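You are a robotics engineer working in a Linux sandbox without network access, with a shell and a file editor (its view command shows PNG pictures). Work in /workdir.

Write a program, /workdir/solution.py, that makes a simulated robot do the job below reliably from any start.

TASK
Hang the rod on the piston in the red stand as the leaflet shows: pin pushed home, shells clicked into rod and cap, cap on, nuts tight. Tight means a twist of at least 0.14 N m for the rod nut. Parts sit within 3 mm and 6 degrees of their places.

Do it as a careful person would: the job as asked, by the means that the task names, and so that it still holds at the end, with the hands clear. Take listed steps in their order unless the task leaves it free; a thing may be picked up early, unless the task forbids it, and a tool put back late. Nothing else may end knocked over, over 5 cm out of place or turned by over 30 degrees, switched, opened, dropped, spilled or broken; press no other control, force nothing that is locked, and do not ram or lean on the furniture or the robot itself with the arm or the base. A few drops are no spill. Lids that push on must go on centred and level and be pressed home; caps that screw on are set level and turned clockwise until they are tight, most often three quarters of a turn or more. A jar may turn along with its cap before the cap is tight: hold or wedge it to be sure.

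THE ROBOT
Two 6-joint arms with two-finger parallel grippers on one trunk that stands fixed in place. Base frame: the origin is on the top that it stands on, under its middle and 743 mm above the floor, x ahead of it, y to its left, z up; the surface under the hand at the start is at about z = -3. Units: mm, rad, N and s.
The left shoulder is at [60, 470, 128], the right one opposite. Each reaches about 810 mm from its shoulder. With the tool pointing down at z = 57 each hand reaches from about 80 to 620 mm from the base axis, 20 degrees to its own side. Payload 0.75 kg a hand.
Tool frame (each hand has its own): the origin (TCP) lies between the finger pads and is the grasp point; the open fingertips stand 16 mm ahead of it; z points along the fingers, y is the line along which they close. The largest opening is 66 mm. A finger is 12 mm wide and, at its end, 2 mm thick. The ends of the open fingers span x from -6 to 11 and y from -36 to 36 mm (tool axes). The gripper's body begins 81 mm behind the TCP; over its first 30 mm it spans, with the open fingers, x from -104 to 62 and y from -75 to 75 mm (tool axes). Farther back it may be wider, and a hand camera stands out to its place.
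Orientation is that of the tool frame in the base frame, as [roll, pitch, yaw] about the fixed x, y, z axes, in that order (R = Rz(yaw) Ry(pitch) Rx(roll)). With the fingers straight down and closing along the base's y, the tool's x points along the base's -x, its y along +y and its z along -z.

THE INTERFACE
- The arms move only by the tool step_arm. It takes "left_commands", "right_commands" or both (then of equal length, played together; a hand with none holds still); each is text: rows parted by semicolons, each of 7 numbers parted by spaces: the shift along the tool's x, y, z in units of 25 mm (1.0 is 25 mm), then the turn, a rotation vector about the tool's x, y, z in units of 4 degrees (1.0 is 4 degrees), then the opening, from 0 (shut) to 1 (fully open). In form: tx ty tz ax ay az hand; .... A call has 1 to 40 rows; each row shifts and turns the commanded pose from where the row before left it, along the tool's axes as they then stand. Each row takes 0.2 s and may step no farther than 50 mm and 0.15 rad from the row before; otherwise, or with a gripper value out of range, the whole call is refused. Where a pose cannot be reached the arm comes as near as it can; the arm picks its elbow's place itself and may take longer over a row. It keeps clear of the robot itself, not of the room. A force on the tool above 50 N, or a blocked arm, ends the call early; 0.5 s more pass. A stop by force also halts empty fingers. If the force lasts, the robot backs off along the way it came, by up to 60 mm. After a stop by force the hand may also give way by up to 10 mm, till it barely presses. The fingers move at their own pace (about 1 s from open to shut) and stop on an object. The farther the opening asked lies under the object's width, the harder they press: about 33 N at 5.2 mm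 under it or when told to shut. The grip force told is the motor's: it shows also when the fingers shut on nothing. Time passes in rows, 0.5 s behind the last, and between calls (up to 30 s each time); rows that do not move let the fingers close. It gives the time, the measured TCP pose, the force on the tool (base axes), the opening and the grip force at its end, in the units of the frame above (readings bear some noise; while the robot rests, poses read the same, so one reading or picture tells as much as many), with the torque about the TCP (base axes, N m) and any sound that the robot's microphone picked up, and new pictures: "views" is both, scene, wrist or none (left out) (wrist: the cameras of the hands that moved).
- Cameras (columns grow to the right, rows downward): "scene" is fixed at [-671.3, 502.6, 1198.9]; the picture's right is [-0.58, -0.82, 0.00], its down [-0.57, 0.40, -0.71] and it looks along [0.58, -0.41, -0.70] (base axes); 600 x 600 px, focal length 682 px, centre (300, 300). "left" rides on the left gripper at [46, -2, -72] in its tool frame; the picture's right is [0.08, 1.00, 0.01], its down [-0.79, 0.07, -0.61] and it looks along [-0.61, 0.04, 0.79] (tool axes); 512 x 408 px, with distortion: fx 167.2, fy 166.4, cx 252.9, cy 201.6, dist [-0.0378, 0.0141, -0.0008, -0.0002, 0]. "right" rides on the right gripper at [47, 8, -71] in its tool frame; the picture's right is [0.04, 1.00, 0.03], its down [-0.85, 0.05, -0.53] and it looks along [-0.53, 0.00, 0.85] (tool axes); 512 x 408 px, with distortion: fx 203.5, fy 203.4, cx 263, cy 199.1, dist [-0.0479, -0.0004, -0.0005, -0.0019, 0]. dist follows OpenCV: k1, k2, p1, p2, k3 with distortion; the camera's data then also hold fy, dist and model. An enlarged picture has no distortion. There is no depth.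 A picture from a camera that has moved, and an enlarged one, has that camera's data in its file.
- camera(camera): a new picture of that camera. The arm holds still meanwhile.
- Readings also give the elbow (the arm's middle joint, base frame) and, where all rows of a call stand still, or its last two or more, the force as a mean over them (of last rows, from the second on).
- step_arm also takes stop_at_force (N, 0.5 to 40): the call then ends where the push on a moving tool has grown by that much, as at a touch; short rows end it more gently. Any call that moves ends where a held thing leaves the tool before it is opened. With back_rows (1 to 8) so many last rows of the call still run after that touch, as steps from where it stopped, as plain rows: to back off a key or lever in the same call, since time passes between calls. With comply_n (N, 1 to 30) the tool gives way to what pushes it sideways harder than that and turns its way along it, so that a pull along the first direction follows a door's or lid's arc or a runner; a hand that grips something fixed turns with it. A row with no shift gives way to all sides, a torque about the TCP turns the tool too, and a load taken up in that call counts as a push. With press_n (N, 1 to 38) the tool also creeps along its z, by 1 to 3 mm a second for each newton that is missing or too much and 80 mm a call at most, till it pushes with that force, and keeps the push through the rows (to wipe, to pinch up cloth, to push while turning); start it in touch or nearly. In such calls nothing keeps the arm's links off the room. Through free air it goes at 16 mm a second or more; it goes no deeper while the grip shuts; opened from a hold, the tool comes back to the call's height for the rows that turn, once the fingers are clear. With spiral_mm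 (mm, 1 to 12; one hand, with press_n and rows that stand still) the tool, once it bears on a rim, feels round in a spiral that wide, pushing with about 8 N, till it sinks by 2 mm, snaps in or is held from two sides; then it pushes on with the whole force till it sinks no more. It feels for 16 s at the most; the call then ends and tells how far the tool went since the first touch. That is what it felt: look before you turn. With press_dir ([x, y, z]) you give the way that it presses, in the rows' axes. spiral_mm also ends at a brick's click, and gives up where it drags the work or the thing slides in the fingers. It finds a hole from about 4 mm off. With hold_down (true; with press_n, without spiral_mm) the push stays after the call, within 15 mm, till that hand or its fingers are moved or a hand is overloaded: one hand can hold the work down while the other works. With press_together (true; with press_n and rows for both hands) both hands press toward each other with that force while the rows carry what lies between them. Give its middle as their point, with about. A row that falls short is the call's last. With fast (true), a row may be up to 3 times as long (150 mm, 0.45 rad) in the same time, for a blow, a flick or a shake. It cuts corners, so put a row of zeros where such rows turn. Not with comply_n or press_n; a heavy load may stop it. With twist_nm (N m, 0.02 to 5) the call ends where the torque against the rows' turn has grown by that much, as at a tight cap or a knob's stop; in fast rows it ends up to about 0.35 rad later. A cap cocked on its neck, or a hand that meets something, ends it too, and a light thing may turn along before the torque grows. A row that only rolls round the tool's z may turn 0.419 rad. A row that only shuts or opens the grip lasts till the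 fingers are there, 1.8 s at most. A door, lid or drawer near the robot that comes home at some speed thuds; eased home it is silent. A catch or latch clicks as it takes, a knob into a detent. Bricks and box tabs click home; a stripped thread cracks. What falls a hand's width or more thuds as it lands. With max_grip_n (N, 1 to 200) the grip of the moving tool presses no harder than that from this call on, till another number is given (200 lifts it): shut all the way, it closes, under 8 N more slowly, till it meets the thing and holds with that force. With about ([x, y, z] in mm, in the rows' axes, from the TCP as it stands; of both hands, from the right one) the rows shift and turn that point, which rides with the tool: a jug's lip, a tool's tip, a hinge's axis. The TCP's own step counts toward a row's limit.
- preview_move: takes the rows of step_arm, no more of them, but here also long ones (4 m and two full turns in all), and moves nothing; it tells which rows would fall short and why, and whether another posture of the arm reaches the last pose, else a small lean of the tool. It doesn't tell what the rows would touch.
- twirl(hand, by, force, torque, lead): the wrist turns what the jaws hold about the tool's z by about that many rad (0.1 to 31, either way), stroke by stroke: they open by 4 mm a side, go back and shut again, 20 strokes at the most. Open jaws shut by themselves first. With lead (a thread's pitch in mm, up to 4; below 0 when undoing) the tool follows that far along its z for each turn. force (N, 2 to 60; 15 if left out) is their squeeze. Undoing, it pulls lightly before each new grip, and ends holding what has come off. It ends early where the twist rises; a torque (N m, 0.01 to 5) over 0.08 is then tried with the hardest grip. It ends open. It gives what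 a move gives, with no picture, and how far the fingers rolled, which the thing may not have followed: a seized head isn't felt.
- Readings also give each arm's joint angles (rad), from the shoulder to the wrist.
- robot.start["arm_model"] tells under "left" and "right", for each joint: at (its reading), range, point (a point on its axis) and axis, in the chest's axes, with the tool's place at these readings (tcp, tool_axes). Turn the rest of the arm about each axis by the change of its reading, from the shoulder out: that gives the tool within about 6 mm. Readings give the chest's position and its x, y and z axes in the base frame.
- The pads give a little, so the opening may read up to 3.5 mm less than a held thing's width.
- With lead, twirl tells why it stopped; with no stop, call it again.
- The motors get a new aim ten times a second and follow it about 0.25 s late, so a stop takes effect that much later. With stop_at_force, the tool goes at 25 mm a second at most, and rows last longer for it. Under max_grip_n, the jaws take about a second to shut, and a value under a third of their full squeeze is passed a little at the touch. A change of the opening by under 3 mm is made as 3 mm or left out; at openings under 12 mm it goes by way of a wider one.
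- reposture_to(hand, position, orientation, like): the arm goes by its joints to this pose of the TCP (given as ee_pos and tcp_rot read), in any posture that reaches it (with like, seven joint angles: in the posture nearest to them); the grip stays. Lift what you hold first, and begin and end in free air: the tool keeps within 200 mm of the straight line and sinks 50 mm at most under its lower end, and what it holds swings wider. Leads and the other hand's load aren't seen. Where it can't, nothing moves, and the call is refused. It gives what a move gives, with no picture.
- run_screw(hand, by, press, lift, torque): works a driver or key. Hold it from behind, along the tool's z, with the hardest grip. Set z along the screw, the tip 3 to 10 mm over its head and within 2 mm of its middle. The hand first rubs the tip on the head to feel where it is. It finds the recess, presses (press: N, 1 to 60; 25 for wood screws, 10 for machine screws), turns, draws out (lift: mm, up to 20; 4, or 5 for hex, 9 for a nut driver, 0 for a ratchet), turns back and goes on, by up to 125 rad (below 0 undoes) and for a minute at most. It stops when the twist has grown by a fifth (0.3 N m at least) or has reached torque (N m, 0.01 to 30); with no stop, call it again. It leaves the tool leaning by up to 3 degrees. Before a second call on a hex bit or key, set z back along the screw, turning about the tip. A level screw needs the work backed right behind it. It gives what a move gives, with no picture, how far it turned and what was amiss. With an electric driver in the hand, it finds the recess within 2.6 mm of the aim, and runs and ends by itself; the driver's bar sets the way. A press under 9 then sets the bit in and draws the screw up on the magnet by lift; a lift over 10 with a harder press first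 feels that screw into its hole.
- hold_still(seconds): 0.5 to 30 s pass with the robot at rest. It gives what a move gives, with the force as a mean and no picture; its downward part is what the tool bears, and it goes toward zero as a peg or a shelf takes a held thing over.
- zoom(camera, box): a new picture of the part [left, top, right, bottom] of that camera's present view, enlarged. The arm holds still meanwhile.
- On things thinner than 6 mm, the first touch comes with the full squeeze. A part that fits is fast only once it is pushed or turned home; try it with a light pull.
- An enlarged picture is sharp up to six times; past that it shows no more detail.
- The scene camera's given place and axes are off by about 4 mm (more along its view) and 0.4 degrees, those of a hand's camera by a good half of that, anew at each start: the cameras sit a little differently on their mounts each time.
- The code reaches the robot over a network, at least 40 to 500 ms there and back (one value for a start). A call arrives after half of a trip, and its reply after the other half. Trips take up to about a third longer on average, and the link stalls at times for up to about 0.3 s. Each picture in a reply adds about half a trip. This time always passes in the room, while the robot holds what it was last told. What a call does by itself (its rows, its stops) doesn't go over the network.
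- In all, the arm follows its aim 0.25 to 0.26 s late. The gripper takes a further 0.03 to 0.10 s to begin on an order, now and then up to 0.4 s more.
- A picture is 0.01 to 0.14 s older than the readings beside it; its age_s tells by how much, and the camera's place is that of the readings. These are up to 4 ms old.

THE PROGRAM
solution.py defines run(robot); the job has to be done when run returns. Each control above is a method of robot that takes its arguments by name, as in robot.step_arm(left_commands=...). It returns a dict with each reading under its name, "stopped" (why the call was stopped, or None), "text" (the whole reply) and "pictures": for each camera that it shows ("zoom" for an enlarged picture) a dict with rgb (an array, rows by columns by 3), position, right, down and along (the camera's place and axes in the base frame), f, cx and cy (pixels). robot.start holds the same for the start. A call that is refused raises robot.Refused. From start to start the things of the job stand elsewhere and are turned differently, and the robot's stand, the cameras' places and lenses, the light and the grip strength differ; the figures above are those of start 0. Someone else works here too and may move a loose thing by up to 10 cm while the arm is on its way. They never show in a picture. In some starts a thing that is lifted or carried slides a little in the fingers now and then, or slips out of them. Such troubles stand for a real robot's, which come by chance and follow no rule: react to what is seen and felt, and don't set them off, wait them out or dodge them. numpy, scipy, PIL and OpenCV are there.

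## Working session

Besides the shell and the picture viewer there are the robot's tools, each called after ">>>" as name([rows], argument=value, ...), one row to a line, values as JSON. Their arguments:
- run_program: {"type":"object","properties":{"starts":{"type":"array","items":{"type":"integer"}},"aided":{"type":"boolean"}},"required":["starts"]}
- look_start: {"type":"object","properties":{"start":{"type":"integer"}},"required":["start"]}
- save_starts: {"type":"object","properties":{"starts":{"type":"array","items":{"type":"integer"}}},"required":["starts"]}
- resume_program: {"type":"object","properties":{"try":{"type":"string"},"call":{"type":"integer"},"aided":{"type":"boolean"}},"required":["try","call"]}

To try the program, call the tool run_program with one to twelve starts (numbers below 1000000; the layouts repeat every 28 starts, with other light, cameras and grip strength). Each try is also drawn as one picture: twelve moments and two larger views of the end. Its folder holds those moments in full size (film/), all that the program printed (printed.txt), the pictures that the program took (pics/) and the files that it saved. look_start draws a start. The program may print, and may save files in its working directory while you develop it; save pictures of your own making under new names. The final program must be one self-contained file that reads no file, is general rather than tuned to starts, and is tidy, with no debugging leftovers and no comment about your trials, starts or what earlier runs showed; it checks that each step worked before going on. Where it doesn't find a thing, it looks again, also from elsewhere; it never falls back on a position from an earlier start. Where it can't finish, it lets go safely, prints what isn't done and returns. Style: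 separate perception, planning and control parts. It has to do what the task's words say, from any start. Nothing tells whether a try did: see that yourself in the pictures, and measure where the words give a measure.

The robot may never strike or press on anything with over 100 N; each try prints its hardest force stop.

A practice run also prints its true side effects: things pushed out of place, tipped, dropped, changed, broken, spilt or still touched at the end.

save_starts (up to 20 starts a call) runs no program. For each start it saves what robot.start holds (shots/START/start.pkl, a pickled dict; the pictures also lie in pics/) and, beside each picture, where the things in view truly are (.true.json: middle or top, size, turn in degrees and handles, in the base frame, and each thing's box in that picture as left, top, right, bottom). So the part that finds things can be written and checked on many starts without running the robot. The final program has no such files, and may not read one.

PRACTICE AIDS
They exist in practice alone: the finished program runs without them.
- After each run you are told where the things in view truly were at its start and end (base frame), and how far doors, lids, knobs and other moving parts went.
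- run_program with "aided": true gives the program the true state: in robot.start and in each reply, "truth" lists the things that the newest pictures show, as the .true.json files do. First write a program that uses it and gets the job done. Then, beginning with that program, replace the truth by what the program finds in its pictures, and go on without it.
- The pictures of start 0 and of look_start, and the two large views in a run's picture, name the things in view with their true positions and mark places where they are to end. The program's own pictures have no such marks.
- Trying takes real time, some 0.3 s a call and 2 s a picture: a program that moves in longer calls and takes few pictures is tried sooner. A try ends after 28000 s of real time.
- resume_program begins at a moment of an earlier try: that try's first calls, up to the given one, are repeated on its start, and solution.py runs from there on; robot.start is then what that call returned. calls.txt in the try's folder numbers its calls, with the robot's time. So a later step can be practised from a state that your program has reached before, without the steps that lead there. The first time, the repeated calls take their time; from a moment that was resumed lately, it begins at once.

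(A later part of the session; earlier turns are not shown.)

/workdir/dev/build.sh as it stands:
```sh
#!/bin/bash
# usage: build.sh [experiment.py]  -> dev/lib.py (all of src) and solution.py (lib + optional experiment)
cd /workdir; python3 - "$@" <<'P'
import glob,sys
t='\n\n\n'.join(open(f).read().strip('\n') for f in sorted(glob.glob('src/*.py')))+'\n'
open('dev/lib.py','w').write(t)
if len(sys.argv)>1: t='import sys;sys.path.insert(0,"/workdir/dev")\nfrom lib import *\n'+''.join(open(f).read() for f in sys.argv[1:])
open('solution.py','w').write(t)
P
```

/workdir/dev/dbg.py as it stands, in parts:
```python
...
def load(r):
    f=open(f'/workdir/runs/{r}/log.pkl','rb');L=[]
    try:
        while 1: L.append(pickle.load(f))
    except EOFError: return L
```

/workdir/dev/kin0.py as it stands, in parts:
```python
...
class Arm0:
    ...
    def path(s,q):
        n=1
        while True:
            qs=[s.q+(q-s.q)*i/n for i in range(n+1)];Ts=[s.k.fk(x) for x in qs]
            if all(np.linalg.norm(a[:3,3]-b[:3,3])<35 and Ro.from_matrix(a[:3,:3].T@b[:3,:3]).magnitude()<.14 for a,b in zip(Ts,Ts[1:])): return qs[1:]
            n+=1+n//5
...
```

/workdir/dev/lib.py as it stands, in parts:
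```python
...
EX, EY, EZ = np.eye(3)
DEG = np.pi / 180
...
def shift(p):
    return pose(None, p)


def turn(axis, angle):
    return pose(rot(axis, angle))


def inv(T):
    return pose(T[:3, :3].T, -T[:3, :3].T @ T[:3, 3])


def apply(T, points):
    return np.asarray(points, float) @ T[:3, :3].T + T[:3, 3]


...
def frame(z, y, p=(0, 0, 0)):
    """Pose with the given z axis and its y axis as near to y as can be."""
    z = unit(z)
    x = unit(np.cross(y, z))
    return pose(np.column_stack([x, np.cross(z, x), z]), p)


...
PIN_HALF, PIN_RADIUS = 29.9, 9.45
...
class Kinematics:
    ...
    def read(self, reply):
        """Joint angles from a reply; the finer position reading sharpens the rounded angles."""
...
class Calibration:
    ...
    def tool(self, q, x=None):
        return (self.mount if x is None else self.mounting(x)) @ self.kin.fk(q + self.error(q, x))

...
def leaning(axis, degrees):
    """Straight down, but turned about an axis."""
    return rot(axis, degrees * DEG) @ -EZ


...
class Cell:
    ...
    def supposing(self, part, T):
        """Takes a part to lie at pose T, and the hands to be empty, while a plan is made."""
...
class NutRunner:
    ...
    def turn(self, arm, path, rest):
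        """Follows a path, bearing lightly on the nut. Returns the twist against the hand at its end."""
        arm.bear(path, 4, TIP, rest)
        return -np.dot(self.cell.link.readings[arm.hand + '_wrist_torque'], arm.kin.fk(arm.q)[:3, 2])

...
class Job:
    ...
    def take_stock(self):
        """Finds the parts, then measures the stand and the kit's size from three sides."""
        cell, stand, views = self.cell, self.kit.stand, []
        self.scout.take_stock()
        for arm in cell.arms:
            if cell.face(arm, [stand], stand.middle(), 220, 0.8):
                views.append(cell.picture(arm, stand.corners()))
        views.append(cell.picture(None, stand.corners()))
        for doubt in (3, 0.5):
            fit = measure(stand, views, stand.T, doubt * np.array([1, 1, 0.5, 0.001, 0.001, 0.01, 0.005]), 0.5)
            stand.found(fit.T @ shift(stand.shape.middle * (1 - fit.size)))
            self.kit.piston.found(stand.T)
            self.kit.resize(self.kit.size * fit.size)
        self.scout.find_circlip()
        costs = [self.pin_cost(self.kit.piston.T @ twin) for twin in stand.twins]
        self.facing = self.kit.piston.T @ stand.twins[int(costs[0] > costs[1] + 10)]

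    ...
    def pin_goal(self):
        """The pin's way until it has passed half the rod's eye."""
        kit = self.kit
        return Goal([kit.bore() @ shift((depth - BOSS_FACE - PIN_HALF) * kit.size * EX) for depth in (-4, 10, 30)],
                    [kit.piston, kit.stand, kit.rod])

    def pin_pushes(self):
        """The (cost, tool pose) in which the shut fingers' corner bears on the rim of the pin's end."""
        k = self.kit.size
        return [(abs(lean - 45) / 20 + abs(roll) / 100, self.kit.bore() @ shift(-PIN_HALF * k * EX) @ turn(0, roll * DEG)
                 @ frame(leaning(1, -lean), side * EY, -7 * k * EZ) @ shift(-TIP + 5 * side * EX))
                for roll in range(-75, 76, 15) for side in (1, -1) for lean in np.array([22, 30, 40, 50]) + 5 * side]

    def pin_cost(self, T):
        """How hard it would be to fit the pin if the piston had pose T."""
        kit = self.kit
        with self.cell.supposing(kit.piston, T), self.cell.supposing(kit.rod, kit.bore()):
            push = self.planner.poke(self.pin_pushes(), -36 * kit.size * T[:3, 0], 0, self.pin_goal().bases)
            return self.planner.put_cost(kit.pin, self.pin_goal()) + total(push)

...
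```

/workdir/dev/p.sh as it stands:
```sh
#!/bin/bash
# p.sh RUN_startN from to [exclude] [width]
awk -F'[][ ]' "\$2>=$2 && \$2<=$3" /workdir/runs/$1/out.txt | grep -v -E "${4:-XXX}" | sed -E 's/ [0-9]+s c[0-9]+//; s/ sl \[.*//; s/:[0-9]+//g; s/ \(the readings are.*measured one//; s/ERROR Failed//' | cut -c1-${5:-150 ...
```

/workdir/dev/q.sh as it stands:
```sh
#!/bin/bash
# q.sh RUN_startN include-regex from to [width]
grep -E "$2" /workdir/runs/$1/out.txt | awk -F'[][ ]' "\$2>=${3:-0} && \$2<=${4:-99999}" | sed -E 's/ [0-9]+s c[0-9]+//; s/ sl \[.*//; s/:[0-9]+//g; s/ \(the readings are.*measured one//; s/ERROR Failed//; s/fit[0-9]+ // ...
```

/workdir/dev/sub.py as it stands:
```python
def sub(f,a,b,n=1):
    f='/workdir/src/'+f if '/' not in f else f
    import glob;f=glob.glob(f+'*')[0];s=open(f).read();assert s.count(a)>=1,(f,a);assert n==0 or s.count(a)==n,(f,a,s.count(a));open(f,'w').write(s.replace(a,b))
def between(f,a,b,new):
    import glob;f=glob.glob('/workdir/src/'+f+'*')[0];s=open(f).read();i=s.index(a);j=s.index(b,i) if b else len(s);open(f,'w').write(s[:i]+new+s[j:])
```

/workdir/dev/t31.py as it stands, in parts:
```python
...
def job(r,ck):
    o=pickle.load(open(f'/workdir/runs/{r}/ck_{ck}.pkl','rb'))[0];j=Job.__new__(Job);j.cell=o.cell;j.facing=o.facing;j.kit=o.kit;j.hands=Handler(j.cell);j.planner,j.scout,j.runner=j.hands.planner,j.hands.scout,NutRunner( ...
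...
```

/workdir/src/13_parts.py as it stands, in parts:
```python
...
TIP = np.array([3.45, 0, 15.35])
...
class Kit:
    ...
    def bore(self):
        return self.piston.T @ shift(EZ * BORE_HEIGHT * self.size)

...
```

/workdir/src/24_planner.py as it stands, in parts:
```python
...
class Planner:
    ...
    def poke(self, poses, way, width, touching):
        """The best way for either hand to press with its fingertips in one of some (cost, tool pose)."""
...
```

```bash
cd /workdir; dev/p.sh 058_start249 262 630 "measure_base|travel|settle|CHECK" 140 | head -70; sed -n 1,125p src/31_hand.py
```

```text
[263] fit79 inspect pin sc 0.43 [71, 66, 136] [-0.35 -0.17 0.04 0. 0.54 1.04]
[263] fit80 inspect pin sc 0.43 [70, 66, 136] [-0.37 -0.13 0. 0. 0.69 1.29]
[263] fit81 inspect pin sc 0.43 [71, 66, 136] [-0.02 0.02 -0.02 0. 0.09 0.1 ]
[263] fit82 inspect pin sc 0.43 [71, 66, 136] [-0.39 -0.11 -0.02 0. 0.8 1.39]
[263] fit83 inspect pin sc 0.43 [71, 66, 136] [-0.01 0. -0.01 0. 0.02 0.02]
[263] inspect pin in piston [-28.34 -0.17 41.08 0. 0.54 1.04]
[263]    TRUTH rod[ 2  0 73] y179 t1 pin[-28   0   3] y272 t90
[263] DONE pin started
[297] push right 20 missing 2.39 e 19.00 err [-2.39 -0.27 -0.03] deg 0.28 F [-18.9, -2.0, 1.9]
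[299] push right 2 missing 6.89 e 19.00 err [-6.89 -0.33 -0.03] deg 0.28 F [-20.3, -3.0, 1.6]
[302]   >> step_arm stopped in row 4 (right hand): the arm was blocked (hand on something outside); the commanded pose is now the measured o
[307]   >> step_arm stopped in row 5 (right hand): the arm was blocked (hand on something outside); the commanded pose is now the measured o
[313]   >> step_arm stopped in row 5 (right hand): the arm was blocked (hand on something outside); the commanded pose is now the measured o
[319]   >> step_arm stopped in row 5 (right hand): the arm was blocked; the commanded pose is now the measured one
[323]   >> step_arm stopped in row 5 (right hand): the arm was blocked (hand on something outside); the commanded pose is now the measured o
[327]   >> step_arm stopped in row 5 (right hand): the arm was blocked (hand on something outside); the commanded pose is now the measured o
[333]   >> step_arm stopped in row 5 (right hand): the arm was blocked (hand on something outside); the commanded pose is now the measured o
[339]   >> step_arm stopped in row 5 (right hand): the arm was blocked (hand on something outside); the commanded pose is now the measured o
[344] fit90 inspect pin sc 0.38 [88, 109] [ 1.93 -0.18 -0.19 -0. -0.05 0. ]
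[344] fit91 inspect pin sc 0.39 [91, 110] [ 1.85 -0.05 -0.38 -0. -0.1 0.31]
[344] fit92 inspect pin sc 0.38 [87, 105] [ 0.19 -0.06 -0.12 -0. -0.02 -0.27]
[344] fit93 inspect pin sc 0.33 [83, 110] [ 2.25 -1.16 -0.91 -0. 0.14 -2.07]
[344] fit94 inspect pin sc 0.32 [85, 100] [-0.02 -0.02 -0.08 -0. -0.06 -0.05]
[344] inspect pin in piston [-1.62 -0.18 40.86 -0. -0.05 0. ]
[344] ('the pin does not go home') require < drive_pin < attempt
[344]    TRUTH rod[ 1  0 73] y180 t0 pin[-2  0  2] y269 t90
[368] push right 15 missing 2.10 e 19.00 err [-2.1 0.4 0.23] deg 0.40 F [-19.0, -1.3, 2.8]
[370] push right 2 missing 6.60 e 19.00 err [-6.6 0.33 0.23] deg 0.40 F [-19.1, -0.7, 4.0]
[374]   >> step_arm stopped in row 5 (right hand): the arm was blocked (hand on something outside); the commanded pose is now the measured o
[379]   >> step_arm stopped in row 5 (right hand): the arm was blocked (hand on something outside); the commanded pose is now the measured o
[383]   >> step_arm stopped in row 5 (right hand): the arm was blocked (hand on something outside); the commanded pose is now the measured o
[387]   >> step_arm stopped in row 5 (right hand): the arm was blocked; the commanded pose is now the measured one
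[391]   >> step_arm stopped in row 5 (right hand): the arm was blocked; the commanded pose is now the measured one
[396]   >> step_arm stopped in row 5 (right hand): the arm was blocked (hand on something outside); the commanded pose is now the measured o
[402]   >> step_arm stopped in row 5 (right hand): the arm was blocked; the commanded pose is now the measured one
[406]   >> step_arm stopped in row 5 (right hand): the arm was blocked (hand on something outside); the commanded pose is now the measured o
[411] fit101 inspect pin sc 0.53 [110] [ 1.18 -0.07 -0.01 0. 0.03 0.18]
[411] inspect pin in piston [-1.9 -0.07 41.04 0. 0.03 0.18]
[411] ('the pin does not go home') require < drive_pin < attempt
[411]    TRUTH rod[ 1  0 73] y180 t0 pin[-2  0  2] y269 t90
[440] push right 15 missing 2.75 e 19.00 err [-2.76 0.37 0.23] deg 0.27 F [-20.6, 5.4, -3.4]
[442] push right 2 missing 7.42 e 19.00 err [-7.42 -0.28 0.62] deg 0.26 F [-19.6, 4.5, -3.2]
[445]   >> step_arm stopped in row 5 (right hand): the arm was blocked (hand on something outside); the commanded pose is now the measured o
[451]   >> step_arm stopped in row 4 (right hand): the arm was blocked (hand on something outside); the commanded pose is now the measured o
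[456]   >> step_arm stopped in row 5 (right hand): the arm was blocked; the commanded pose is now the measured one
[460]   >> step_arm stopped in row 5 (right hand): the arm was blocked (hand on something outside); the commanded pose is now the measured o
[464]   >> step_arm stopped in row 5 (right hand): the arm was blocked; the commanded pose is now the measured one
[468]   >> step_arm stopped in row 5 (right hand): the arm was blocked (hand on something outside); the commanded pose is now the measured o
[473]   >> step_arm stopped in row 5 (right hand): the arm was blocked; the commanded pose is now the measured one
[477]   >> step_arm stopped in row 4 (right hand): the arm was blocked (hand on something outside); the commanded pose is now the measured o
[482] fit108 inspect pin sc 0.53 [22, 110] [ 2.22 -0.16 0.24 -0. 0.26 0.23]
[482] inspect pin in piston [-2.23 -0.16 41.29 -0. 0.26 0.23]
[482] ('the pin does not go home') require < drive_pin < attempt
[482]    TRUTH rod[ 1  1 73] y180 t0 pin[-2  0  2] y270 t90
[514] push right 15 missing 1.99 e 19.00 err [-1.99 -0.28 0.47] deg 0.27 F [-19.6, 4.6, -2.9]
[517] push right 3 missing 6.17 e 19.00 err [-6.17 1. 0.33] deg 0.11 F [-18.3, 4.7, -3.0]
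[522]   >> step_arm stopped in row 5 (right hand): the arm was blocked (hand on something outside); the commanded pose is now the measured o
[526]   >> step_arm stopped in row 5 (right hand): the arm was blocked (hand on something outside); the commanded pose is now the measured o
[530]   >> step_arm stopped in row 5 (right hand): the arm was blocked (hand on something outside); the commanded pose is now the measured o
[534]   >> step_arm stopped in row 5 (right hand): the arm was blocked (hand on something outside); the commanded pose is now the measured o
[538]   >> step_arm stopped in row 5 (right hand): the arm was blocked (hand on something outside); the commanded pose is now the measured o
[542]   >> step_arm stopped in row 5 (right hand): the arm was blocked (hand on something outside); the commanded pose is now the measured o
[546]   >> step_arm stopped in row 5 (right hand): the arm was blocked (hand on something outside); the commanded pose is now the measured o
[550]   >> step_arm stopped in row 5 (right hand): the arm was blocked (hand on something outside); the commanded pose is now the measured o
[555] fit115 inspect pin sc 0.51 [109] [ 1.4 -0.03 0. 0. 0.2 0.08]
[555] inspect pin in piston [-1.94 -0.03 41.05 0. 0.2 0.08]
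[555] ('the pin does not go home') require < drive_pin < attempt
[555]    TRUTH rod[ 1  1 73] y-180 t1 pin[-2  0  2] y-91 t90
[578] push left 6 missing 0.03 e 6.28 err [-0.02 0.47 0.02] deg 0.14 F [-7.0, 4.5, 2.4]
[585] push left 7 missing 4.09 e 12.28 err [-4.11 -1.05 0.69] deg 0.30 F [-12.5, 0.5, 2.1]
class Arm(Servo):
    """An arm that moves its tool to true poses, and what it holds."""

    def __init__(self, link, hand):
        super().__init__(link, hand)
        self.lens = View(link.readings['pictures'][hand])
        self.cal = Calibration(self.kin, inv(self.kin.fk(self.q)) @ self.lens.told)
        self.home = np.array([0, -0.35, 1.45, 0, 1.85, 0])
        self.goal = self.home  # where it was last sent
        self.held, self.grasp, self.hold = None, None, None  # hold: the held part's pose in the tool's frame
        self.trail = []  # the poses through which the held part can be drawn back

    def pose(self):
        return self.cal.tool(self.q)

    def camera(self):
        return self.pose() @ self.cal.seat()

    def line(self, T, step):
        """Joint readings along the straight way to a pose, in steps of so many mm."""
        start, bend = self.pose(), np.sign(self.q[4] + self.cal.error(self.q)[4])
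        length, angle = gap(start, T)
        count = int(max(length, angle * 150) / step) + 1
        path = [self.cal.reading(between(start, T, (i + 1) / count), bend, 0.01) for i in range(count)]
        if any(q is None for q in path) or np.abs(np.diff([self.q, *path], axis=0)).max() > 0.6:
            raise Failed(f'the {self.hand} arm cannot move straight there')
        return path

    def slide(self, T, step=8):
        self.follow(self.line(T, step))

    def settle(self, T, point=TIP, loose=EZ, tolerance=0.35, tries=9):
        """Nudges the arm until a point of the tool is where pose T has it; the loose direction matters less."""
        last = np.inf
        for attempt in range(tries):
            now = self.pose()
            error, angle = apply(T, point) - apply(now, point), gap(now, T)[1]
            held_up, last = norm(error) > max(0.85 * last, 3), norm(error)
            if held_up or max(norm(error - 0.6 * loose * (error @ loose)) / tolerance, angle / 0.01) < 1 + attempt / 8:
                return
            move = np.zeros(6) if angle < 0.008 else self.line(T, 1000)[-1] - self.q
            move[3:] *= abs(move[3:]) > 0.003
            J = self.kin.jacobian(self.q + self.cal.error(self.q), point)[:3]
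            move[:3] = np.linalg.solve(J[:, :3], error - J[:, 3:] @ move[3:])
            move[:3] *= abs(move[:3]) * norm(J[:, :3].T) > tolerance / 2
            self.follow([self.q + move], rest=0)

    def push(self, T, direction, force, point=TIP, guided=False, done=lambda: False):
        """Feeds the tool along a direction toward pose T, as long as this force brings it on.

        It steers for its line, unless it is guided by what it pushes. Returns how many mm are
        still missing. The arm is left pressing.
        """
        def error():
            return apply(T, point) - apply(self.pose(), point)

        stalls, steer = 0, np.zeros(3)
        for _ in range(70):
            missing = error() @ direction
            if missing < 0.4 or stalls == 2 or done():
                break
            advance = min(missing, 2. if self.effort else 3.)
            aim = shift((advance - missing) * direction) @ T
            if guided and self.effort:
                aim = between(aim, shift(advance * direction) @ self.pose(), 0.4)
            else:
                steer = np.clip(0.9 * steer + 0.35 * (error() - missing * direction), -2, 2)
            lead = self.give(self.q, direction, point)
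            spring = self.kin.jacobian(self.q, point)[:3] @ lead
            softness, swerve = spring @ direction, norm(np.cross(spring, direction)) + 0.01
            commands = self.commands(self.line(shift(steer) @ aim, 2.1))
            self.send([command + self.effort * lead for command in commands], rest=int(self.effort > 0))
            gained = missing - error() @ direction
            if gained > advance + 1.5:
                self.effort = max(self.effort - (gained - advance) / softness / 2, 0)
            elif gained < 0.4 * advance:
                stalls += self.effort >= force and gained < 0.3
                more = min(0.4 * self.effort + 1.5, max(missing, 5) / softness, 2.5 / swerve)
                self.effort = min(self.effort + more, force)
        return error() @ direction

    def shove(self, T, direction, force, point=TIP):
        """Pushes toward pose T for a moment, harder than the arm may do for long. Returns how many mm are missing."""
        def missing():
            return (apply(T, point) - apply(self.pose(), point)) @ direction

        self.relax()
        self.settle(shift(-(missing() + (0 if self.held else 2)) * direction) @ T, point, direction, 0.8, 3)
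        command = self.commands(self.line(shift(min(8 - missing(), 0) * direction) @ T, 1000))[-1]
        with contextlib.suppress(Failed):
            self.send([command + self.give(self.q, force * (direction - 0.05 * EZ), point)], rest=4)
        self.relax()
        return missing()

    def relax(self):
        """Stops pressing."""
        self.effort = 0.
        self.send(np.linspace(self.command, self.q - self.sag(self.q), 4)[1:])

    def set_fingers(self, width):
        opening = float(np.clip(width / MAX_WIDTH, 0, 1))
        if opening != self.opening:
            self.opening = opening
            self.send([], rest=3)

    def carry(self, part, T=None):
        """Notes that the fingers hold a part that has pose T, or nothing."""
        self.held, self.hold = part, part and inv(self.pose()) @ T
        self.load = (part.weight, apply(self.hold, part.balance)) if part else (0., np.zeros(3))

    def feels(self, grasp):
        """Whether the shut fingers stand as far apart as a grasp needs."""
        return max(grasp.width - 3.5, 0.3 * grasp.width) < self.width < grasp.width + 0.6

    def hover(self, T, nose, direction):
        """Moves the held part to pose T, most exactly at its nose and across a direction."""
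        self.trail = self.trail or [self.pose()]
        if gap(self.pose() @ self.hold, T)[0] > 2:
            self.slide(T @ inv(self.hold), 5)
        self.settle(T @ inv(self.hold), apply(self.hold, nose), direction)

    def feed(self, T, nose, direction, force, guided=False):
        """Pushes the held part toward pose T. Returns how many mm are missing."""
        self.trail.append(self.pose())
        return self.push(T @ inv(self.hold), direction, force, apply(self.hold, nose), guided)
```

```bash
cd /workdir/dev; grep -n "BOSS_FACE\|PIN_HALF =" ../src/13_parts.py | head -3; grep -n "^def leaning" -A3 ../src/*.py; cat > /tmp/a.py <<'E'
from t31 import *
import glob,os,re
for d in sorted(glob.glob('/workdir/runs/058_*'))+sorted(glob.glob('/workdir/runs/048_*')):
    r=os.path.basename(d)
    if not os.path.exists(d+'/ck_5.pkl'): continue
    j=job(r,5);L={c:x for n,c,k,x in load(r)};lines=open(d+'/out.txt').read().split('DONE pin started')[1].split('DONE pin pushed')[0].split('\n')
    P=[l for l in lines if ' push ' in l][::2];I=[l for l in lines if '] inspect pin' in l]
    for l,i in zip(P,I+['']*5):
        c=int(l[1:].split()[0]);h=l.split('push ')[1].split()[0];a=j.cell.arms[h=='right'];T=inv(j.kit.bore())@a.cal.tool(a.kin.read(L[c]))
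        print(r[-3:],h[0],'k %.2f'%j.kit.size,'tip',apply(T,TIP).round(1),'z',T[:3,2].round(2),'x',T[:3,0].round(2),re.search(r'missing \S+ e \S+',l)[0],'| pin',i.split('[')[-1].split()[:1])
E
PYTHONPATH=.:$PYTHONPATH python3 /tmp/a.py
```

```text
2:BORE_HEIGHT, BOSS_FACE = 41.9, 30.9
27:        Prism(0, (11.7 * s, BOSS_FACE * s), mirrored([(20.85, 27.2), (20.85, 51.7), (11.05, 58.35)]),
34:    return [Prism(0, (BOSS_FACE + 1.2, BOSS_FACE + 1.35), arc(7.55, centre=(0, BORE_HEIGHT)))]
../src/23_grasps.py:16:def leaning(axis, degrees):
../src/23_grasps.py-17-    """Straight down, but turned about an axis."""
../src/23_grasps.py-18-    return rot(axis, degrees * DEG) @ -EZ
../src/23_grasps.py-19-
232 l k 1.00 tip [-35.6  -6.5  -6.3] z [ 0.45 -0.63 -0.63] x [-0.89 -0.32 -0.32] missing -0.64 e 2.06 | pin ['0.06']
236 l k 1.05 tip [-75.5  -5.1  -6.8] z [ 0.44 -0.64 -0.63] x [-0.9  -0.3  -0.33] missing 37.83 e 19.00 | pin ['0.35']
245 r k 0.94 tip [-32.6   7.1  -6.5] z [ 0.71  0.5  -0.5 ] x [-0.7  0.5 -0.5] missing -0.96 e 0.77 | pin ['0.2']
247 r k 0.95 tip [-33.8   6.5  -4.8] z [ 0.45  0.63 -0.63] x [-0.89  0.32 -0.32] missing -0.60 e 0.00 | pin ['0.2']
249 r k 0.98 tip [-38.7   6.5  -4.1] z [ 0.26  0.84 -0.48] x [ 0.96 -0.22  0.15] missing 2.39 e 19.00 | pin ['-1.62']
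249 r k 0.98 tip [-38.1   7.   -3.8] z [ 0.26  0.84 -0.48] x [ 0.97 -0.22  0.14] missing 2.10 e 19.00 | pin ['-1.9']
249 r k 0.98 tip [-38.4   6.9  -3.8] z [ 0.27  0.84 -0.48] x [ 0.96 -0.22  0.14] missing 2.75 e 19.00 | pin ['-2.23']
249 r k 0.98 tip [-38.    6.5  -3.6] z [ 0.28  0.84 -0.48] x [ 0.96 -0.23  0.14] missing 1.99 e 19.00 | pin ['-1.94']
249 l k 0.98 tip [-35.4  -6.4  -4.1] z [ 0.29 -0.83 -0.48] x [0.96 0.25 0.15] missing 0.03 e 6.28 | pin ['0.11']
250 l k 1.04 tip [-36.1  -6.6  -6.9] z [ 0.57 -0.59 -0.57] x [-0.82 -0.4  -0.4 ] missing -0.93 e 14.57 | pin ['0.43']
253 l k 1.05 tip [-38.1   5.1  -7.5] z [ 0.45  0.64 -0.63] x [-0.89  0.31 -0.32] missing 0.36 e 4.31 | pin ['-0.39']
253 l k 1.05 tip [-36.6   6.2  -7.4] z [ 0.46  0.63 -0.63] x [-0.89  0.32 -0.32] missing -0.83 e 1.50 | pin []
257 r k 0.99 tip [-36.3   6.1  -4.6] z [ 0.28  0.83 -0.48] x [ 0.96 -0.24  0.15] missing -0.03 e 0.75 | pin ['0.36']
259 l k 1.02 tip [-36.3  -5.9  -7.5] z [ 0.45 -0.45 -0.77] x [-0.89 -0.23 -0.39] missing -0.11 e 2.52 | pin ['0.41']
261 r k 1.05 tip [-36.    0.2  -9.8] z [ 0.71  0.   -0.71] x [-0.71 -0.01 -0.71] missing -0.22 e 2.63 | pin ['3.12']
112 r k 0.97 tip [-34.4   4.8  -6.3] z [ 0.47  0.62 -0.63] x [-0.88  0.35 -0.32] missing -0.55 e 12.54 | pin ['-0.04']
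114 l k 0.93 tip [-33.3  -4.5  -6.9] z [ 0.45 -0.63 -0.63] x [-0.89 -0.32 -0.33] missing -0.65 e 6.14 | pin ['0.71']
115 l k 1.02 tip [-35.1  -6.8  -6.2] z [ 0.45 -0.63 -0.63] x [-0.89 -0.32 -0.32] missing -1.44 e 7.19 | pin ['0.22']
116 r k 0.99 tip [-35.5   6.7  -2.9] z [ 0.3   0.83 -0.48] x [ 0.95 -0.26  0.14] missing -0.55 e 4.48 | pin ['0.23']
120 l k 1.00 tip [-48.1  -6.8  -7. ] z [ 0.46 -0.63 -0.63] x [-0.89 -0.32 -0.33] missing 12.09 e 19.00 | pin ['-0.13']
121 r k 1.05 tip [-36.8  -0.3 -11.4] z [ 0.71  0.01 -0.71] x [0.71 0.01 0.71] missing 0.31 e 0.71 | pin ['-0.5']
132 l k 1.08 tip [-36.7  -0.1 -11.6] z [ 0.71  0.01 -0.71] x [-0.71 -0.   -0.71] missing -0.76 e 6.15 | pin ['4.07']
133 r k 0.94 tip [-56.3  17.6  -4.9] z [ 0.78  0.39 -0.49] x [-0.62  0.6  -0.5 ] missing 24.63 e 19.00 | pin ['2.66']
134 r k 1.01 tip [-35.6   6.2  -4.7] z [ 0.31  0.82 -0.48] x [ 0.95 -0.28  0.14] missing -0.73 e 6.48 | pin ['0.25']
141 l k 1.05 tip [-36.5   5.6  -7.4] z [ 0.45  0.64 -0.63] x [-0.89  0.31 -0.33] missing -0.85 e 4.31 | pin ['0.11']
180 l k 1.06 tip [-37.2  -6.9  -6.5] z [ 0.46 -0.63 -0.63] x [-0.89 -0.32 -0.32] missing -0.45 e 2.14 | pin ['0.05']
```

```bash
cd /workdir/dev; cat > /tmp/p.py <<'E'
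from sub import *
sub('36','''        return [(abs(lean - 45) / 20 + abs(roll) / 100, self.kit.bore() @ shift(-PIN_HALF * k * EX) @ turn(0, roll * DEG)
                 @ frame(leaning(1, -lean), side * EY, -7 * k * EZ) @ shift(-TIP + 5 * side * EX))
                for roll in range(-75, 76, 15) for side in (1, -1) for lean in np.array([22, 30, 40, 50]) + 5 * side]
''','''        return [(cost + abs(roll) / 100, self.kit.bore() @ shift(-PIN_HALF * k * EX) @ turn(0, roll * DEG)
                 @ frame(leaning(1, -lean - 5 * side), side * EY, -7 * k * EZ) @ shift(-TIP + 5 * side * EX))
                for roll in range(-75, 76, 15) for side in (1, -1)
                for lean, cost in ((22, 3.5), (25, 1.8), (30, 0.7), (40, 0.2), (50, 0.2))]
''')
E
PYTHONPATH=.:$PYTHONPATH python3 /tmp/p.py; cd ..; dev/build.sh dev/e11.py; cd dev; grep -n "def poke" -A14 ../src/24_planner.py; cat > /tmp/a.py <<'E'
from t31 import *
import glob,os,re
seen=set()
for d in sorted(glob.glob('/workdir/runs/0[45]*/ck_1.pkl'),reverse=True):
    r=d.split('/')[-2];n=int(r.split('start')[1])%28
    if n in seen: continue
    try:
        j=job(r,1);kit=j.kit
        for p in kit.loose+kit.fixed: p.origins=getattr(p,'origins',[])
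        c=[j.pin_cost(kit.piston.T@t) for t in kit.stand.twins]
    except Exception as e: print(r,repr(e)[:60]);continue
    seen.add(n)
    T=j.facing
    with j.cell.supposing(kit.piston,T), j.cell.supposing(kit.rod,kit.bore()):
        p=j.planner.poke(j.pin_pushes(),-36*kit.size*T[:3,0],0,j.pin_goal().bases)
        print(n,r,np.round(c,1),p and (p[0].arm.hand,round(p[0].cost,1),(inv(kit.bore())@p[0].path[-1])[:3,2].round(2)),flush=True)
E
PYTHONPATH=.:$PYTHONPATH python3 /tmp/a.py | sort -n
```

```text
67:    def poke(self, poses, way, width, touching):
68-        """The best way for either hand to press with its fingertips in one of some (cost, tool pose)."""
69-        moves = []
70-        for arm in self.cell.arms:
71-            space = self.cell.space(arm, touching, alone=True).gripping(width)
72-            for extra, T in poses:
73-                path = [shift(way) @ T, T]
74-                cost, q = space.rate([backed(path[0], 15), *path])
75-                moves.append(Move(cost + extra + 0.002 * gap(arm.pose(), T)[0], arm, None, path, q))
76-        return cheapest(moves)
77-
78-    def stroke(self, arms, nut, touching):
79-        """The grip from which one of some hands can turn a nut farthest."""
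80-        moves = []
81-        for arm, grasp in itertools.product(arms, fitting_grasps(nut)):
0 048_start112 [7.6 1.9] ('right', np.float64(6.4), array([ 0.45,  0.63, -0.63]))
1 058_start253 [4.5 6.8] ('left', np.float64(3.4), array([ 0.42,  0.78, -0.45]))
2 048_start114 [5.7 1.9] ('left', np.float64(4.4), array([ 0.5 , -0.61, -0.61]))
3 052_start3 [3.3 3.5] ('left', np.float64(2.2), array([ 0.57, -0.58, -0.58]))
4 048_start116 [5.8 2.1] ('right', np.float64(4.7), array([ 0.34,  0.81, -0.47]))
5 058_start257 [7.5 3.8] ('right', np.float64(6.4), array([ 0.29,  0.83, -0.48]))
7 058_start259 [4.8 2. ] ('left', np.float64(3.8), array([ 0.42, -0.78, -0.45]))
8 058_start232 [4.5 2.1] ('left', np.float64(3.5), array([ 0.42, -0.64, -0.64]))
9 058_start261 [inf 1.8] ('right', np.float64(0.9), array([ 0.57, -0.  , -0.82]))
10 042_start94 [8.1 2.5] ('right', np.float64(7.0), array([ 0.29,  0.83, -0.48]))
11 044_start95 [2.8 2. ] ('right', np.float64(1.8), array([ 0.57,  0.58, -0.58]))
12 058_start236 [4.6 4. ] ('left', np.float64(3.4), array([ 0.42, -0.78, -0.45]))
13 044_start97 [4.6 2.2] ('left', np.float64(3.6), array([ 0.42, -0.78, -0.45]))
14 044_start98 [5.5 1.9] ('right', np.float64(3.6), array([ 0.57,  0.41, -0.71]))
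15 044_start99 [5.8 2.1] ('right', np.float64(4.1), array([ 0.42,  0.78, -0.45]))
16 044_start100 [5.8 2.5] ('right', np.float64(4.6), array([ 0.34,  0.81, -0.47]))
17 047_start129 [8.5 1.9] ('right', np.float64(5.6), array([ 0.42,  0.64, -0.64]))
18 047_start102 [6.3 2. ] ('left', np.float64(5.2), array([ 0.34, -0.81, -0.47]))
19 047_start103 [12.3  1.9] ('right', np.float64(9.5), array([ 0.29,  0.48, -0.83]))
20 048_start132 [inf 1.8] ('right', np.float64(0.9), array([ 0.57,  0.  , -0.82]))
21 058_start245 [2.4 2.1] ('right', np.float64(1.5), array([ 0.57,  0.58, -0.58]))
22 048_start134 [6.4 2. ] ('left', np.float64(5.4), array([ 0.34, -0.81, -0.47]))
23 058_start247 [8.7 3.5] ('right', np.float64(7.3), array([ 0.45,  0.63, -0.63]))
24 052_start80 [5. 2.] ('left', np.float64(3.7), array([ 0.42, -0.45, -0.78]))
25 058_start249 [6.9 2.2] ('right', np.float64(5.9), array([ 0.34,  0.81, -0.47]))
26 058_start250 [3.9 2.5] ('left', np.float64(2.8), array([ 0.57, -0.58, -0.58]))
27 047_start111 [5.5 1.9] ('right', np.float64(4.5), array([ 0.34,  0.81, -0.47]))
```

```bash
cd /workdir/dev; cat > /tmp/p.py <<'E'
from sub import *
sub('36','costs[0] > costs[1] + 10','costs[0] > costs[1] + 13')
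E
PYTHONPATH=.:$PYTHONPATH python3 /tmp/p.py; cd ..; dev/build.sh dev/e11.py; dev/q.sh 058_start249 "stroke|nutlook|ERROR|DONE" 1100 1560 150; dev/p.sh 058_start250 570 586 XXX 120; dev/p.sh 058_start250 405 408 XXX 250
```

```text
[1152] stroke peak 0.07 5 6 3
[1155] nutlook h 6.92 yaw 10.11 rod [0.69 0.14 0.37]
[1155] DONE second nut on
[1164] nutlook h 7.20 yaw 1.78 rod [0.78 0.13 0.36]
[1177] stroke peak 0.11 8 10 9 6
[1183] nutlook h 6.16 yaw 0.80 rod [0.86 0.09 0.32]
[1198] stroke peak 0.11 5 5 10 10
[1204] nutlook h 5.26 yaw 0.71 rod [1.02 0.07 0.48]
[1216] stroke peak 0.10 9 8 6 8
[1222] nutlook h 4.20 yaw 0.24 rod [0.85 0.09 0.4 ]
[1234] stroke peak 0.13 9 8 8 12
[1240] nutlook h 3.16 yaw 59.52 rod [1.02 0.11 0.45]
[1257] stroke peak 0.24 10 7 23 10/11.9 23
[1260] nutlook h 1.89 yaw 5.12 rod [ 0.87 -0.08 -1.88]
[1260] ('the nut jams above the cap') require < tighten < tighten_nut < <lambda> < attempt
[1272] nutlook h 1.89 yaw 2.60 rod [ 0.84 -0.02 -1.86]
[1294] stroke peak 0.27 9 26 12/11.9 16/11.9 12/11.9 18/11.9 25/11.9 17/11.9 13/11.9 10/11.9 27
[1297] nutlook h 0.89 yaw 2.65 rod [ 0.62 0.09 -4.02]
[1297] DONE first nut run down
[1307] nutlook h 6.60 yaw 10.50 rod [ 0.6 -0.03 -4.07]
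[1320] stroke peak 0.10 5 10 9 0
[1326] nutlook h 5.71 yaw 32.41 rod [ 0.29 0.06 -4.08]
[1342] stroke peak 0.07 7 7 5 6
[1348] nutlook h 4.66 yaw 32.75 rod [ 0.16 0.09 -4.09]
[1362] stroke peak 0.10 5 9 6 9
[1368] nutlook h 3.77 yaw 28.88 rod [-0.19 0.06 -3.99]
[1384] stroke peak 0.11 11 10 9 8
[1390] nutlook h 2.78 yaw 33.87 rod [-0.15 -0. -3.6 ]
[1402] stroke peak 0.08 4 7 7 8
[1408] nutlook h 1.78 yaw 30.99 rod [-0.8 0.06 -3.55]
[1426] stroke peak 0.13 4 6 9 9 9 6 7 4 12/11.9
[1432] nutlook h 0.79 yaw 32.15 rod [-0.76 0.07 -3.56]
[1461] stroke peak 0.31 3 7 9 8 6 5 5 8 5 6 6 9 22 15/11.9 18/11.9 24/11.9 27/12.2 31/12.2
[1464] nutlook h 0.10 yaw 22.21 rod [-0.62 0.29 -6.69]
[1464] DONE second nut run down
[1475] nutlook h 0.86 yaw 3.47 rod [-0.5 0.22 -6.51]
[1513] stroke peak 0.29 3 9 11 9 10 12 8/11.9 9 10 9 11 12 9/11.9 13 15/11.9 13/11.9 13/11.9 13/11.9 3/11.9 8 17 14/11.9 18/11.9 14/11.9 22/11.9 23/11
[1516] nutlook h 0.93 yaw 9.23 rod [-0.63 0.28 -6.67]
[1516] DONE first nut tight
[1526] nutlook h 0.18 yaw 24.38 rod [-0.87 0.35 -6.7 ]
[1536] stroke peak 0.41 40
[1539] nutlook h 0.18 yaw 22.92 rod [-0.74 0.33 -6.96]
[1539] DONE second nut tight
[1554] DONE rod set straight
[1559] DONE pin checked
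[570] fit81 measure_base rod sc 0.47 [61, 212, 349] [-0.04 -0.07 -0.04 -0.21 -0.03 0.07]
[570] fit82 inspect cap sc 0.44 [263, 351, 370] [-0.34 -0.15 0.01 0.59 -0.24 0.1 ]
[570] fit83 inspect cap sc 0.44 [263, 351, 369] [-0.35 -0.16 0.01 0.58 -0.26 0.09]
[570] fit84 inspect cap sc 0.44 [263, 351, 370] [-0. -0.01 0. 0.02 0. 0.01]
[570] fit85 inspect cap sc 0.44 [263, 351, 370] [-0.35 -0.15 0.01 0.58 -0.26 0.09]
[570] fit86 inspect cap sc 0.44 [263, 351, 370] [-0. -0. -0. 0.01 -0. 0. ]
[570] inspect cap in rod [ -0.06 0.34 129.66 -179.83 0.22 -0.06]
[570]    TRUTH rod[ 0 -1 77] y-180 t1 pin[0 0 2] y-270 t90 cap[  0  -1 148] y-181 t179 shell[  0  -1 143] y0 t179 shell[
[570] DONE cap on
[570] CHECKPOINT 8 call 570
[571] travel right [1.23 0.22 1.8 0.04 1.16 2.05] [ 186. -101. 80.]
[576] fit87 sight nut sc 0.44 [154, 137] [ 0.07 -0.35 0.19 0.96 -2.29 -13.78]
[576] fit88 sight nut sc 0.44 [153, 137] [ 0.1 -0.4 0.51 1.21 -2.77 -13.95]
[576] fit89 sight nut sc 0.44 [154, 136] [ 0.01 -0.04 0.1 0. -0.2 -0.14]
[576] fit90 sight nut sc 0.44 [154, 136] [ 0.02 -0.46 0.85 1.22 -2.98 -14.14]
[576] fit91 sight nut sc 0.44 [154, 136] [ 0.04 -0.05 0.03 0.01 -0.1 -0.04]
[580] fit92 sight nut sc 0.44 [148] [-0.28 0.59 0.47 -0.92 0.24 -0.91]
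[580] fit93 sight nut sc 0.44 [149] [-0.57 0.69 1.43 -1.07 -0.11 -3.05]
[580] fit94 sight nut sc 0.45 [147] [-0.07 0. 0.29 -0.03 -0.11 -0.32]
[580] fit95 sight nut sc 0.46 [147] [-0.71 0.67 2.4 -1. -0.51 -3.33]
[580] fit96 sight nut sc 0.47 [148] [-0.02 0.01 0.12 0. -0.07 -0.11]
[582] settle right 1 err [0.34 0.02 6.04] deg 0.80
[583] settle right 1 err [0.49 1.2 8.67] deg 1.13
[584] ('the fingers did not close well on the nut') require < close_on < pick < acquire < fetch < present < start_nut < 
[584]    TRUTH rod[ 0 -1 77] y-180 t1 pin[0 0 2] y-270 t90 cap[  0  -1 148] y-181 t179 shell[  0  -1 143] y0 t179 shell[

[406] fit53 measure_base rod sc 0.52 [158, 248] [ 0.05 0. -0.01 -0.09 0.06 0.04]
[406] fit54 inspect shell sc 0.55 [117, 160] [-0.17 -0.15 -0.97 -2.2 0.02 -0.05]
[406] inspect shell in rod [ -0.07 -0.2 129.71 -2.09 -0.03 0.9 ]
[406]    TRUTH rod[ 0 -1 77] y-180 t1 pin[0 0 3] y-270 t90 shell[  0  -2 120] y0 t1
[406] DONE shell clicked into the rod
[406] CHECKPOINT 6 call 406
[407]   >> step_arm left hand out of reach, approached as far as the arm can: row 33 (row 33: the arm can't take that pose from this posture; short by 8.0 mm and 0.035 rad)
[407] ('the left arm stopped: out of reach') check < send < follow < traverse < travel < travel < approach < pick < acquire < fetch < present < lay_shell < fit_shell < <lambda> < attempt
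[407]    TRUTH rod[ 0 -1 77] y-180 t1 pin[0 0 3] y-270 t90 shell[  0  -2 120] y0 t1
```

```bash
cd /workdir; for d in runs/058* runs/048* runs/047* runs/044*; do echo -n "$(basename $d | cut -c10-): "; grep -E "nutlook|DONE (first|second) nut (tight|run)|stroke peak" $d/out.txt | awk '/stroke/{p=$6; s=$(NF-2)" "$(NF-1)" "$NF} /nutlook/{h=$6} /DONE/{printf "%s(%s) ", h, p}'; echo; done | grep -v ": $" | column -c 200; grep -E "^\[1513" runs/058_start249/out.txt; grep -n "PITCH =" src/*.py; grep -n "nut" src/23_grasps.py; sed -n 78,95p src/24_planner.py
```

```text
[1513 2484s c217] stroke peak 0.29 3 9 11 9 10 12 8/11.9 9 10 9 11 12 9/11.9 13 15/11.9 13/11.9 13/11.9 13/11.9 3/11.9 8 17 14/11.9 18/11.9 14/11.9 22/11.9 23/11.9 28/11.9
src/13_parts.py:6:NUT_HEIGHT, PITCH = 12.1, 1.25
69:def hooks(nut):
70:    """Tool poses, in a nut's frame, in which a corner of the shut fingers dips into its hole."""
71:    return [shift((NUT_HEIGHT * nut.size - 2) * EZ) @ turn(2, angle * DEG) @ turn(0, tilt * DEG)
86:    """A nut's pose after a clockwise turn on its thread."""
    def stroke(self, arms, nut, touching):
        """The grip from which one of some hands can turn a nut farthest."""
        moves = []
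        for arm, grasp in itertools.product(arms, fitting_grasps(nut)):
            space = self.cell.space(arm, touching, alone=True).gripping(grasp.width)
            path = [nut.T @ turn(2, -angle * DEG) for angle in range(0, 720, 15)]
            costs, joints = zip(*[space.rate([backed(T @ grasp.T, self.LIFT), T @ grasp.T]) for T in path[:24]] * 2)
            for first in (i for i in range(0, 24, 4) if joints[i] is not None):
                end = first + 1
                while end <= first + 20 and costs[end] < self.FAIR and norm(joints[end] - joints[end - 1]) < 0.8:
                    end += 1
                cost = np.mean(costs[first:end]) + costs[first] + 60 / (end - first - 0.9)
                moves.append(Move(cost + grasp.cost, arm, grasp, path[first:end], joints[first]))
        return cheapest(moves)

    def swivel(self, piston, angle):
        """The grip from which a hand can turn the piston farthest toward an angle; a half turn may go either way."""
        moves, width = [], 6 * piston.size + 2 * SPAREbash: column: command not found
```

```bash
cd /workdir; for d in runs/058* runs/048* runs/047* runs/044*; do echo -n "$(basename $d | cut -c10-): "; grep -E "nutlook|DONE (first|second) nut (tight|run)|stroke peak" $d/out.txt | awk '/stroke/{p=$6} /nutlook/{h=$6} /DONE/{printf "%s(%s) ", h, p}'; echo; done | grep -v ": $"; sed -n 1,87p src/23_grasps.py
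```

```text
232: 0.58(0.32) 0.38(0.30) 0.23(0.43) 0.47(0.39) 
245: 0.36(0.29) 0.48(0.28) 0.22(0.39) 0.53(0.37) 
247: 0.10(0.27) 0.19(0.34) 0.16(0.32) 0.21(0.33) 
249: 0.89(0.27) 0.10(0.31) 0.93(0.29) 0.18(0.41) 
250: 0.47(0.30) 0.11(0.29) 0.45(0.35) 0.10(0.50) 
253: 0.22(0.34) 0.36(0.34) 0.17(0.38) 0.18(0.28) 
257: 0.35(0.34) 0.23(0.32) 0.26(0.46) 0.48(0.45) 
259: 0.22(0.30) 0.05(0.38) 0.11(0.62) -0.01(0.54) 
112: 0.29(0.30) 0.39(0.31) 0.30(0.42) 0.27(0.49) 
114: 0.43(0.42) 0.29(0.28) 0.26(0.49) 0.00(0.51) 
115: 0.32(0.33) -0.02(0.25) 0.34(0.57) 0.10(0.48) 
116: 0.24(0.31) 0.29(0.34) 0.22(0.39) 0.49(0.38) 
120: 0.34(0.34) 0.26(0.29) 0.47(0.42) 0.35(0.52) 
121: 0.29(0.30) 0.00(0.25) 0.20(0.39) -0.05(0.39) 
132: 0.45(0.29) 0.40(0.29) 0.23(0.58) 0.08(0.52) 
133: 0.49(0.30) 0.34(0.30) 0.42(0.47) 0.51(0.53) 
134: 0.41(0.30) 0.29(0.29) 0.09(0.49) 0.41(0.49) 
141: 0.39(0.29) 0.22(0.29) 0.71(0.39) 0.33(0.46) 
180: 0.69(0.39) 0.43(0.33) 0.25(0.51) 0.25(0.52) 
102: 0.54(0.31) 0.36(0.31) 0.56(0.40) 0.38(0.39) 
103: 0.10(0.32) 0.23(0.32) 0.19(0.34) 0.27(0.40) 
107: 0.32(0.25) 0.05(0.29) 0.24(0.30) 0.16(0.33) 
108: 0.45(0.33) 0.47(0.32) 0.45(0.36) 0.55(0.34) 
109: 0.47(0.30) 0.09(0.34) 0.59(0.57) 0.16(0.62) 
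110: 0.28(0.30) 0.12(0.31) 0.18(0.39) 0.28(0.38) 
111: 0.66(0.30) 0.42(0.37) 0.58(0.41) 0.31(0.43) 
124: 0.47(0.30) 0.33(0.34) -0.11(0.52) 0.25(0.59) 
129: 0.29(0.31) 0.33(0.32) 0.30(0.34) 0.20(0.37) 
100: 0.28(0.30) 0.16(0.30) 0.26(0.40) 0.34(0.41) 
101: 0.26(0.29) 0.19(0.32) 0.29(0.35) 0.11(0.38) 
104: 0.19(0.30) 0.24(0.29) 0.26(0.50) 0.23(0.45) 
84: 0.41(0.34) 0.47(0.29) 0.39(0.57) 0.21(0.58) 
87: 0.08(0.32) 0.17(0.26) 0.37(0.48) 0.35(0.44) 
93: 0.20(0.32) 0.02(0.31) 0.19(0.37) 0.02(0.38) 
95: 0.57(0.33) 0.55(0.34) 0.37(0.45) 0.31(0.62) 
97: 0.30(0.40) 0.17(0.34) 0.45(0.41) 0.33(0.34) 
98: 0.45(0.30) 0.33(0.29) 0.54(0.34) 0.44(0.53) 
99: 0.43(0.30) 0.32(0.33) 0.17(0.44) -0.03(0.44) 
SPARE = 6  # mm between each open finger and a part, as a rule
Grasp = namedtuple('Grasp', 'T width cost spare', defaults=[SPARE])  # T: the tool's pose in the part's frame


def pinches(part, point, approach, closing, width, cost=0., spare=SPARE):
    """The two grasps that put the fingertips at a point of a part, given for size 1."""
    return [Grasp(frame(approach, side * closing, np.array(point) * part.size) @ shift(-TIP),
                  width * part.size, cost, spare) for side in (1, -1)]


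def all_round(part, grasps):
    """The grasps, on every side on which the part is the same."""
    return [grasp._replace(T=twin @ grasp.T) for grasp in grasps for twin in part.twins]


def leaning(axis, degrees):
    """Straight down, but turned about an axis."""
    return rot(axis, degrees * DEG) @ -EZ


def fitting_grasps(part):
    """Grasps with which a part can be put in its place."""
    if part.name == 'rod':
        groups = [pinches(part, (0, 0, 94), leaning(0, lean), EX, 20.8, lean / 40) for lean in (0, 15, 30)]
    elif part.name == 'pin':
        groups = [pinches(part, 4 * leaning(1, -lean) - 9 * EX, leaning(1, -lean), EY, 2 * PIN_RADIUS, lean / 60)
                  for lean in (0, 10, 20, 30)]
    elif part.name == 'shell':
        groups = [pinches(part, (0, 20.5, -7.5), leaning(0, lean), EX, 19, abs(lean) / 20) for lean in (0, 20, -20, 40)]
        groups += [pinches(part, 22.7 * leaning(0, lean), leaning(0, lean), EX, 19, 7 + lean / 10) for lean in (0, 20)]
    elif part.name == 'cap':
        groups = [pinches(part, -24 * EZ, -leaning(0, lean), EX, 20.9, lean / 30) for lean in (0, 20)]
    else:
        groups = [pinches(part, 5.2 * EZ, leaning(0, lean), EX, 12.3, lean / 3, 4.5) for lean in range(0, 25, 6)]
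    return sum(groups, [])


def lifting_grasps(part):
    """Further grasps, good for passing a part to the other hand or for putting it down anew."""
    if part.name == 'rod':
        groups = [pinches(part, (-3, 0, 72), leaning(1, 90 + lean), EY, 25.7, cost)
                  for lean, cost in ((0, 0), (20, 0.7), (-15, 0.5), (40, 5), (-40, 5))]
        groups += [pinches(part, (0, -13, 72), -EY, EX, 17.9, 6.)]
    elif part.name == 'pin':
        groups = [pinches(part, 4 * leaning(1, lean) + 9 * EX, leaning(1, lean), EY, 2 * PIN_RADIUS, cost)
                  for lean, cost in ((15, 0), (30, 0), (45, 1))]
    elif part.name == 'shell':
        groups = [pinches(part, (x, 0, z), leaning(1, lean), EY, 2 * SHELL_RADIUS, 1.)
                  for lean, x, z in ((0, 0, -7), (45, -3.5, -6), (90, -6, -3), (135, -2, -5.5))]
        groups += [pinches(part, (-2, 0, -21.75), -EX, EZ, 2.6, 2.), pinches(part, (0, 21.5, -4), -EZ, EY, 2.4, 3.)]
    elif part.name == 'cap':
        groups = [pinches(part, (0, 27, -17), leaning(0, lean), EX, 20.7, abs(lean) / 60) for lean in (0, -20, -40, 20)]
        groups += [pinches(part, (-5, 30 * side, -11.8), -EX, EZ, LUG_HEIGHT, 1.) for side in (1, -1)]
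    else:
        groups = [pinches(part, 6.5 * EZ + 2.5 * leaning(1, lean), leaning(1, lean), EY, 14.6, 2.) for lean in (45, 90, 135)]
        groups += [pinches(part, 4.5 * EZ, R @ leaning(0, lean), R[:, 0], 13.8, lean / 30, 4)
                   for lean in (15, 30, 45, 55) for R in (rot(2, angle * DEG) for angle in (0, 15, 30, 45))]
    return sum(groups, [])


def skirt_grasps(piston, width):
    """Grasps of the piston's skirt in which fingers that are so far apart keep clear of its rim and its bosses."""
    fingers = np.vstack([finger_solid(side, width, 1.5).edges[:, 0] for side in (-1, 1)])
    groups = [pinches(piston, R @ (0, 35.5, 59.5), R @ leaning(1, lean), R[:, 1], 6)
              for lean in range(-60, 61, 10) for R in (rot(2, angle * DEG) for angle in range(-24, 25, 8))]
    return [grasp for grasp in sum(groups, []) if not piston.shape.holds(apply(raised(grasp.T, -1.5), fingers)).any()]


def hooks(nut):
    """Tool poses, in a nut's frame, in which a corner of the shut fingers dips into its hole."""
    return [shift((NUT_HEIGHT * nut.size - 2) * EZ) @ turn(2, angle * DEG) @ turn(0, tilt * DEG)
            @ frame(leaning(1, side * lean), EY) @ shift(-TIP + 5 * side * EX)
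            for angle in range(0, 360, 15) for tilt in (0, 25, -25) for lean in (20, 35) for side in (1, -1)]


def backed(T, distance):
    """A tool pose drawn back along the fingers."""
    return T @ shift(-distance * EZ)


def raised(T, height):
    return shift(height * EZ) @ T


def screwed(T, angle):
    """A nut's pose after a clockwise turn on its thread."""
    return T @ pose(rot(2, -angle), -angle / (2 * np.pi) * PITCH * EZ)
```

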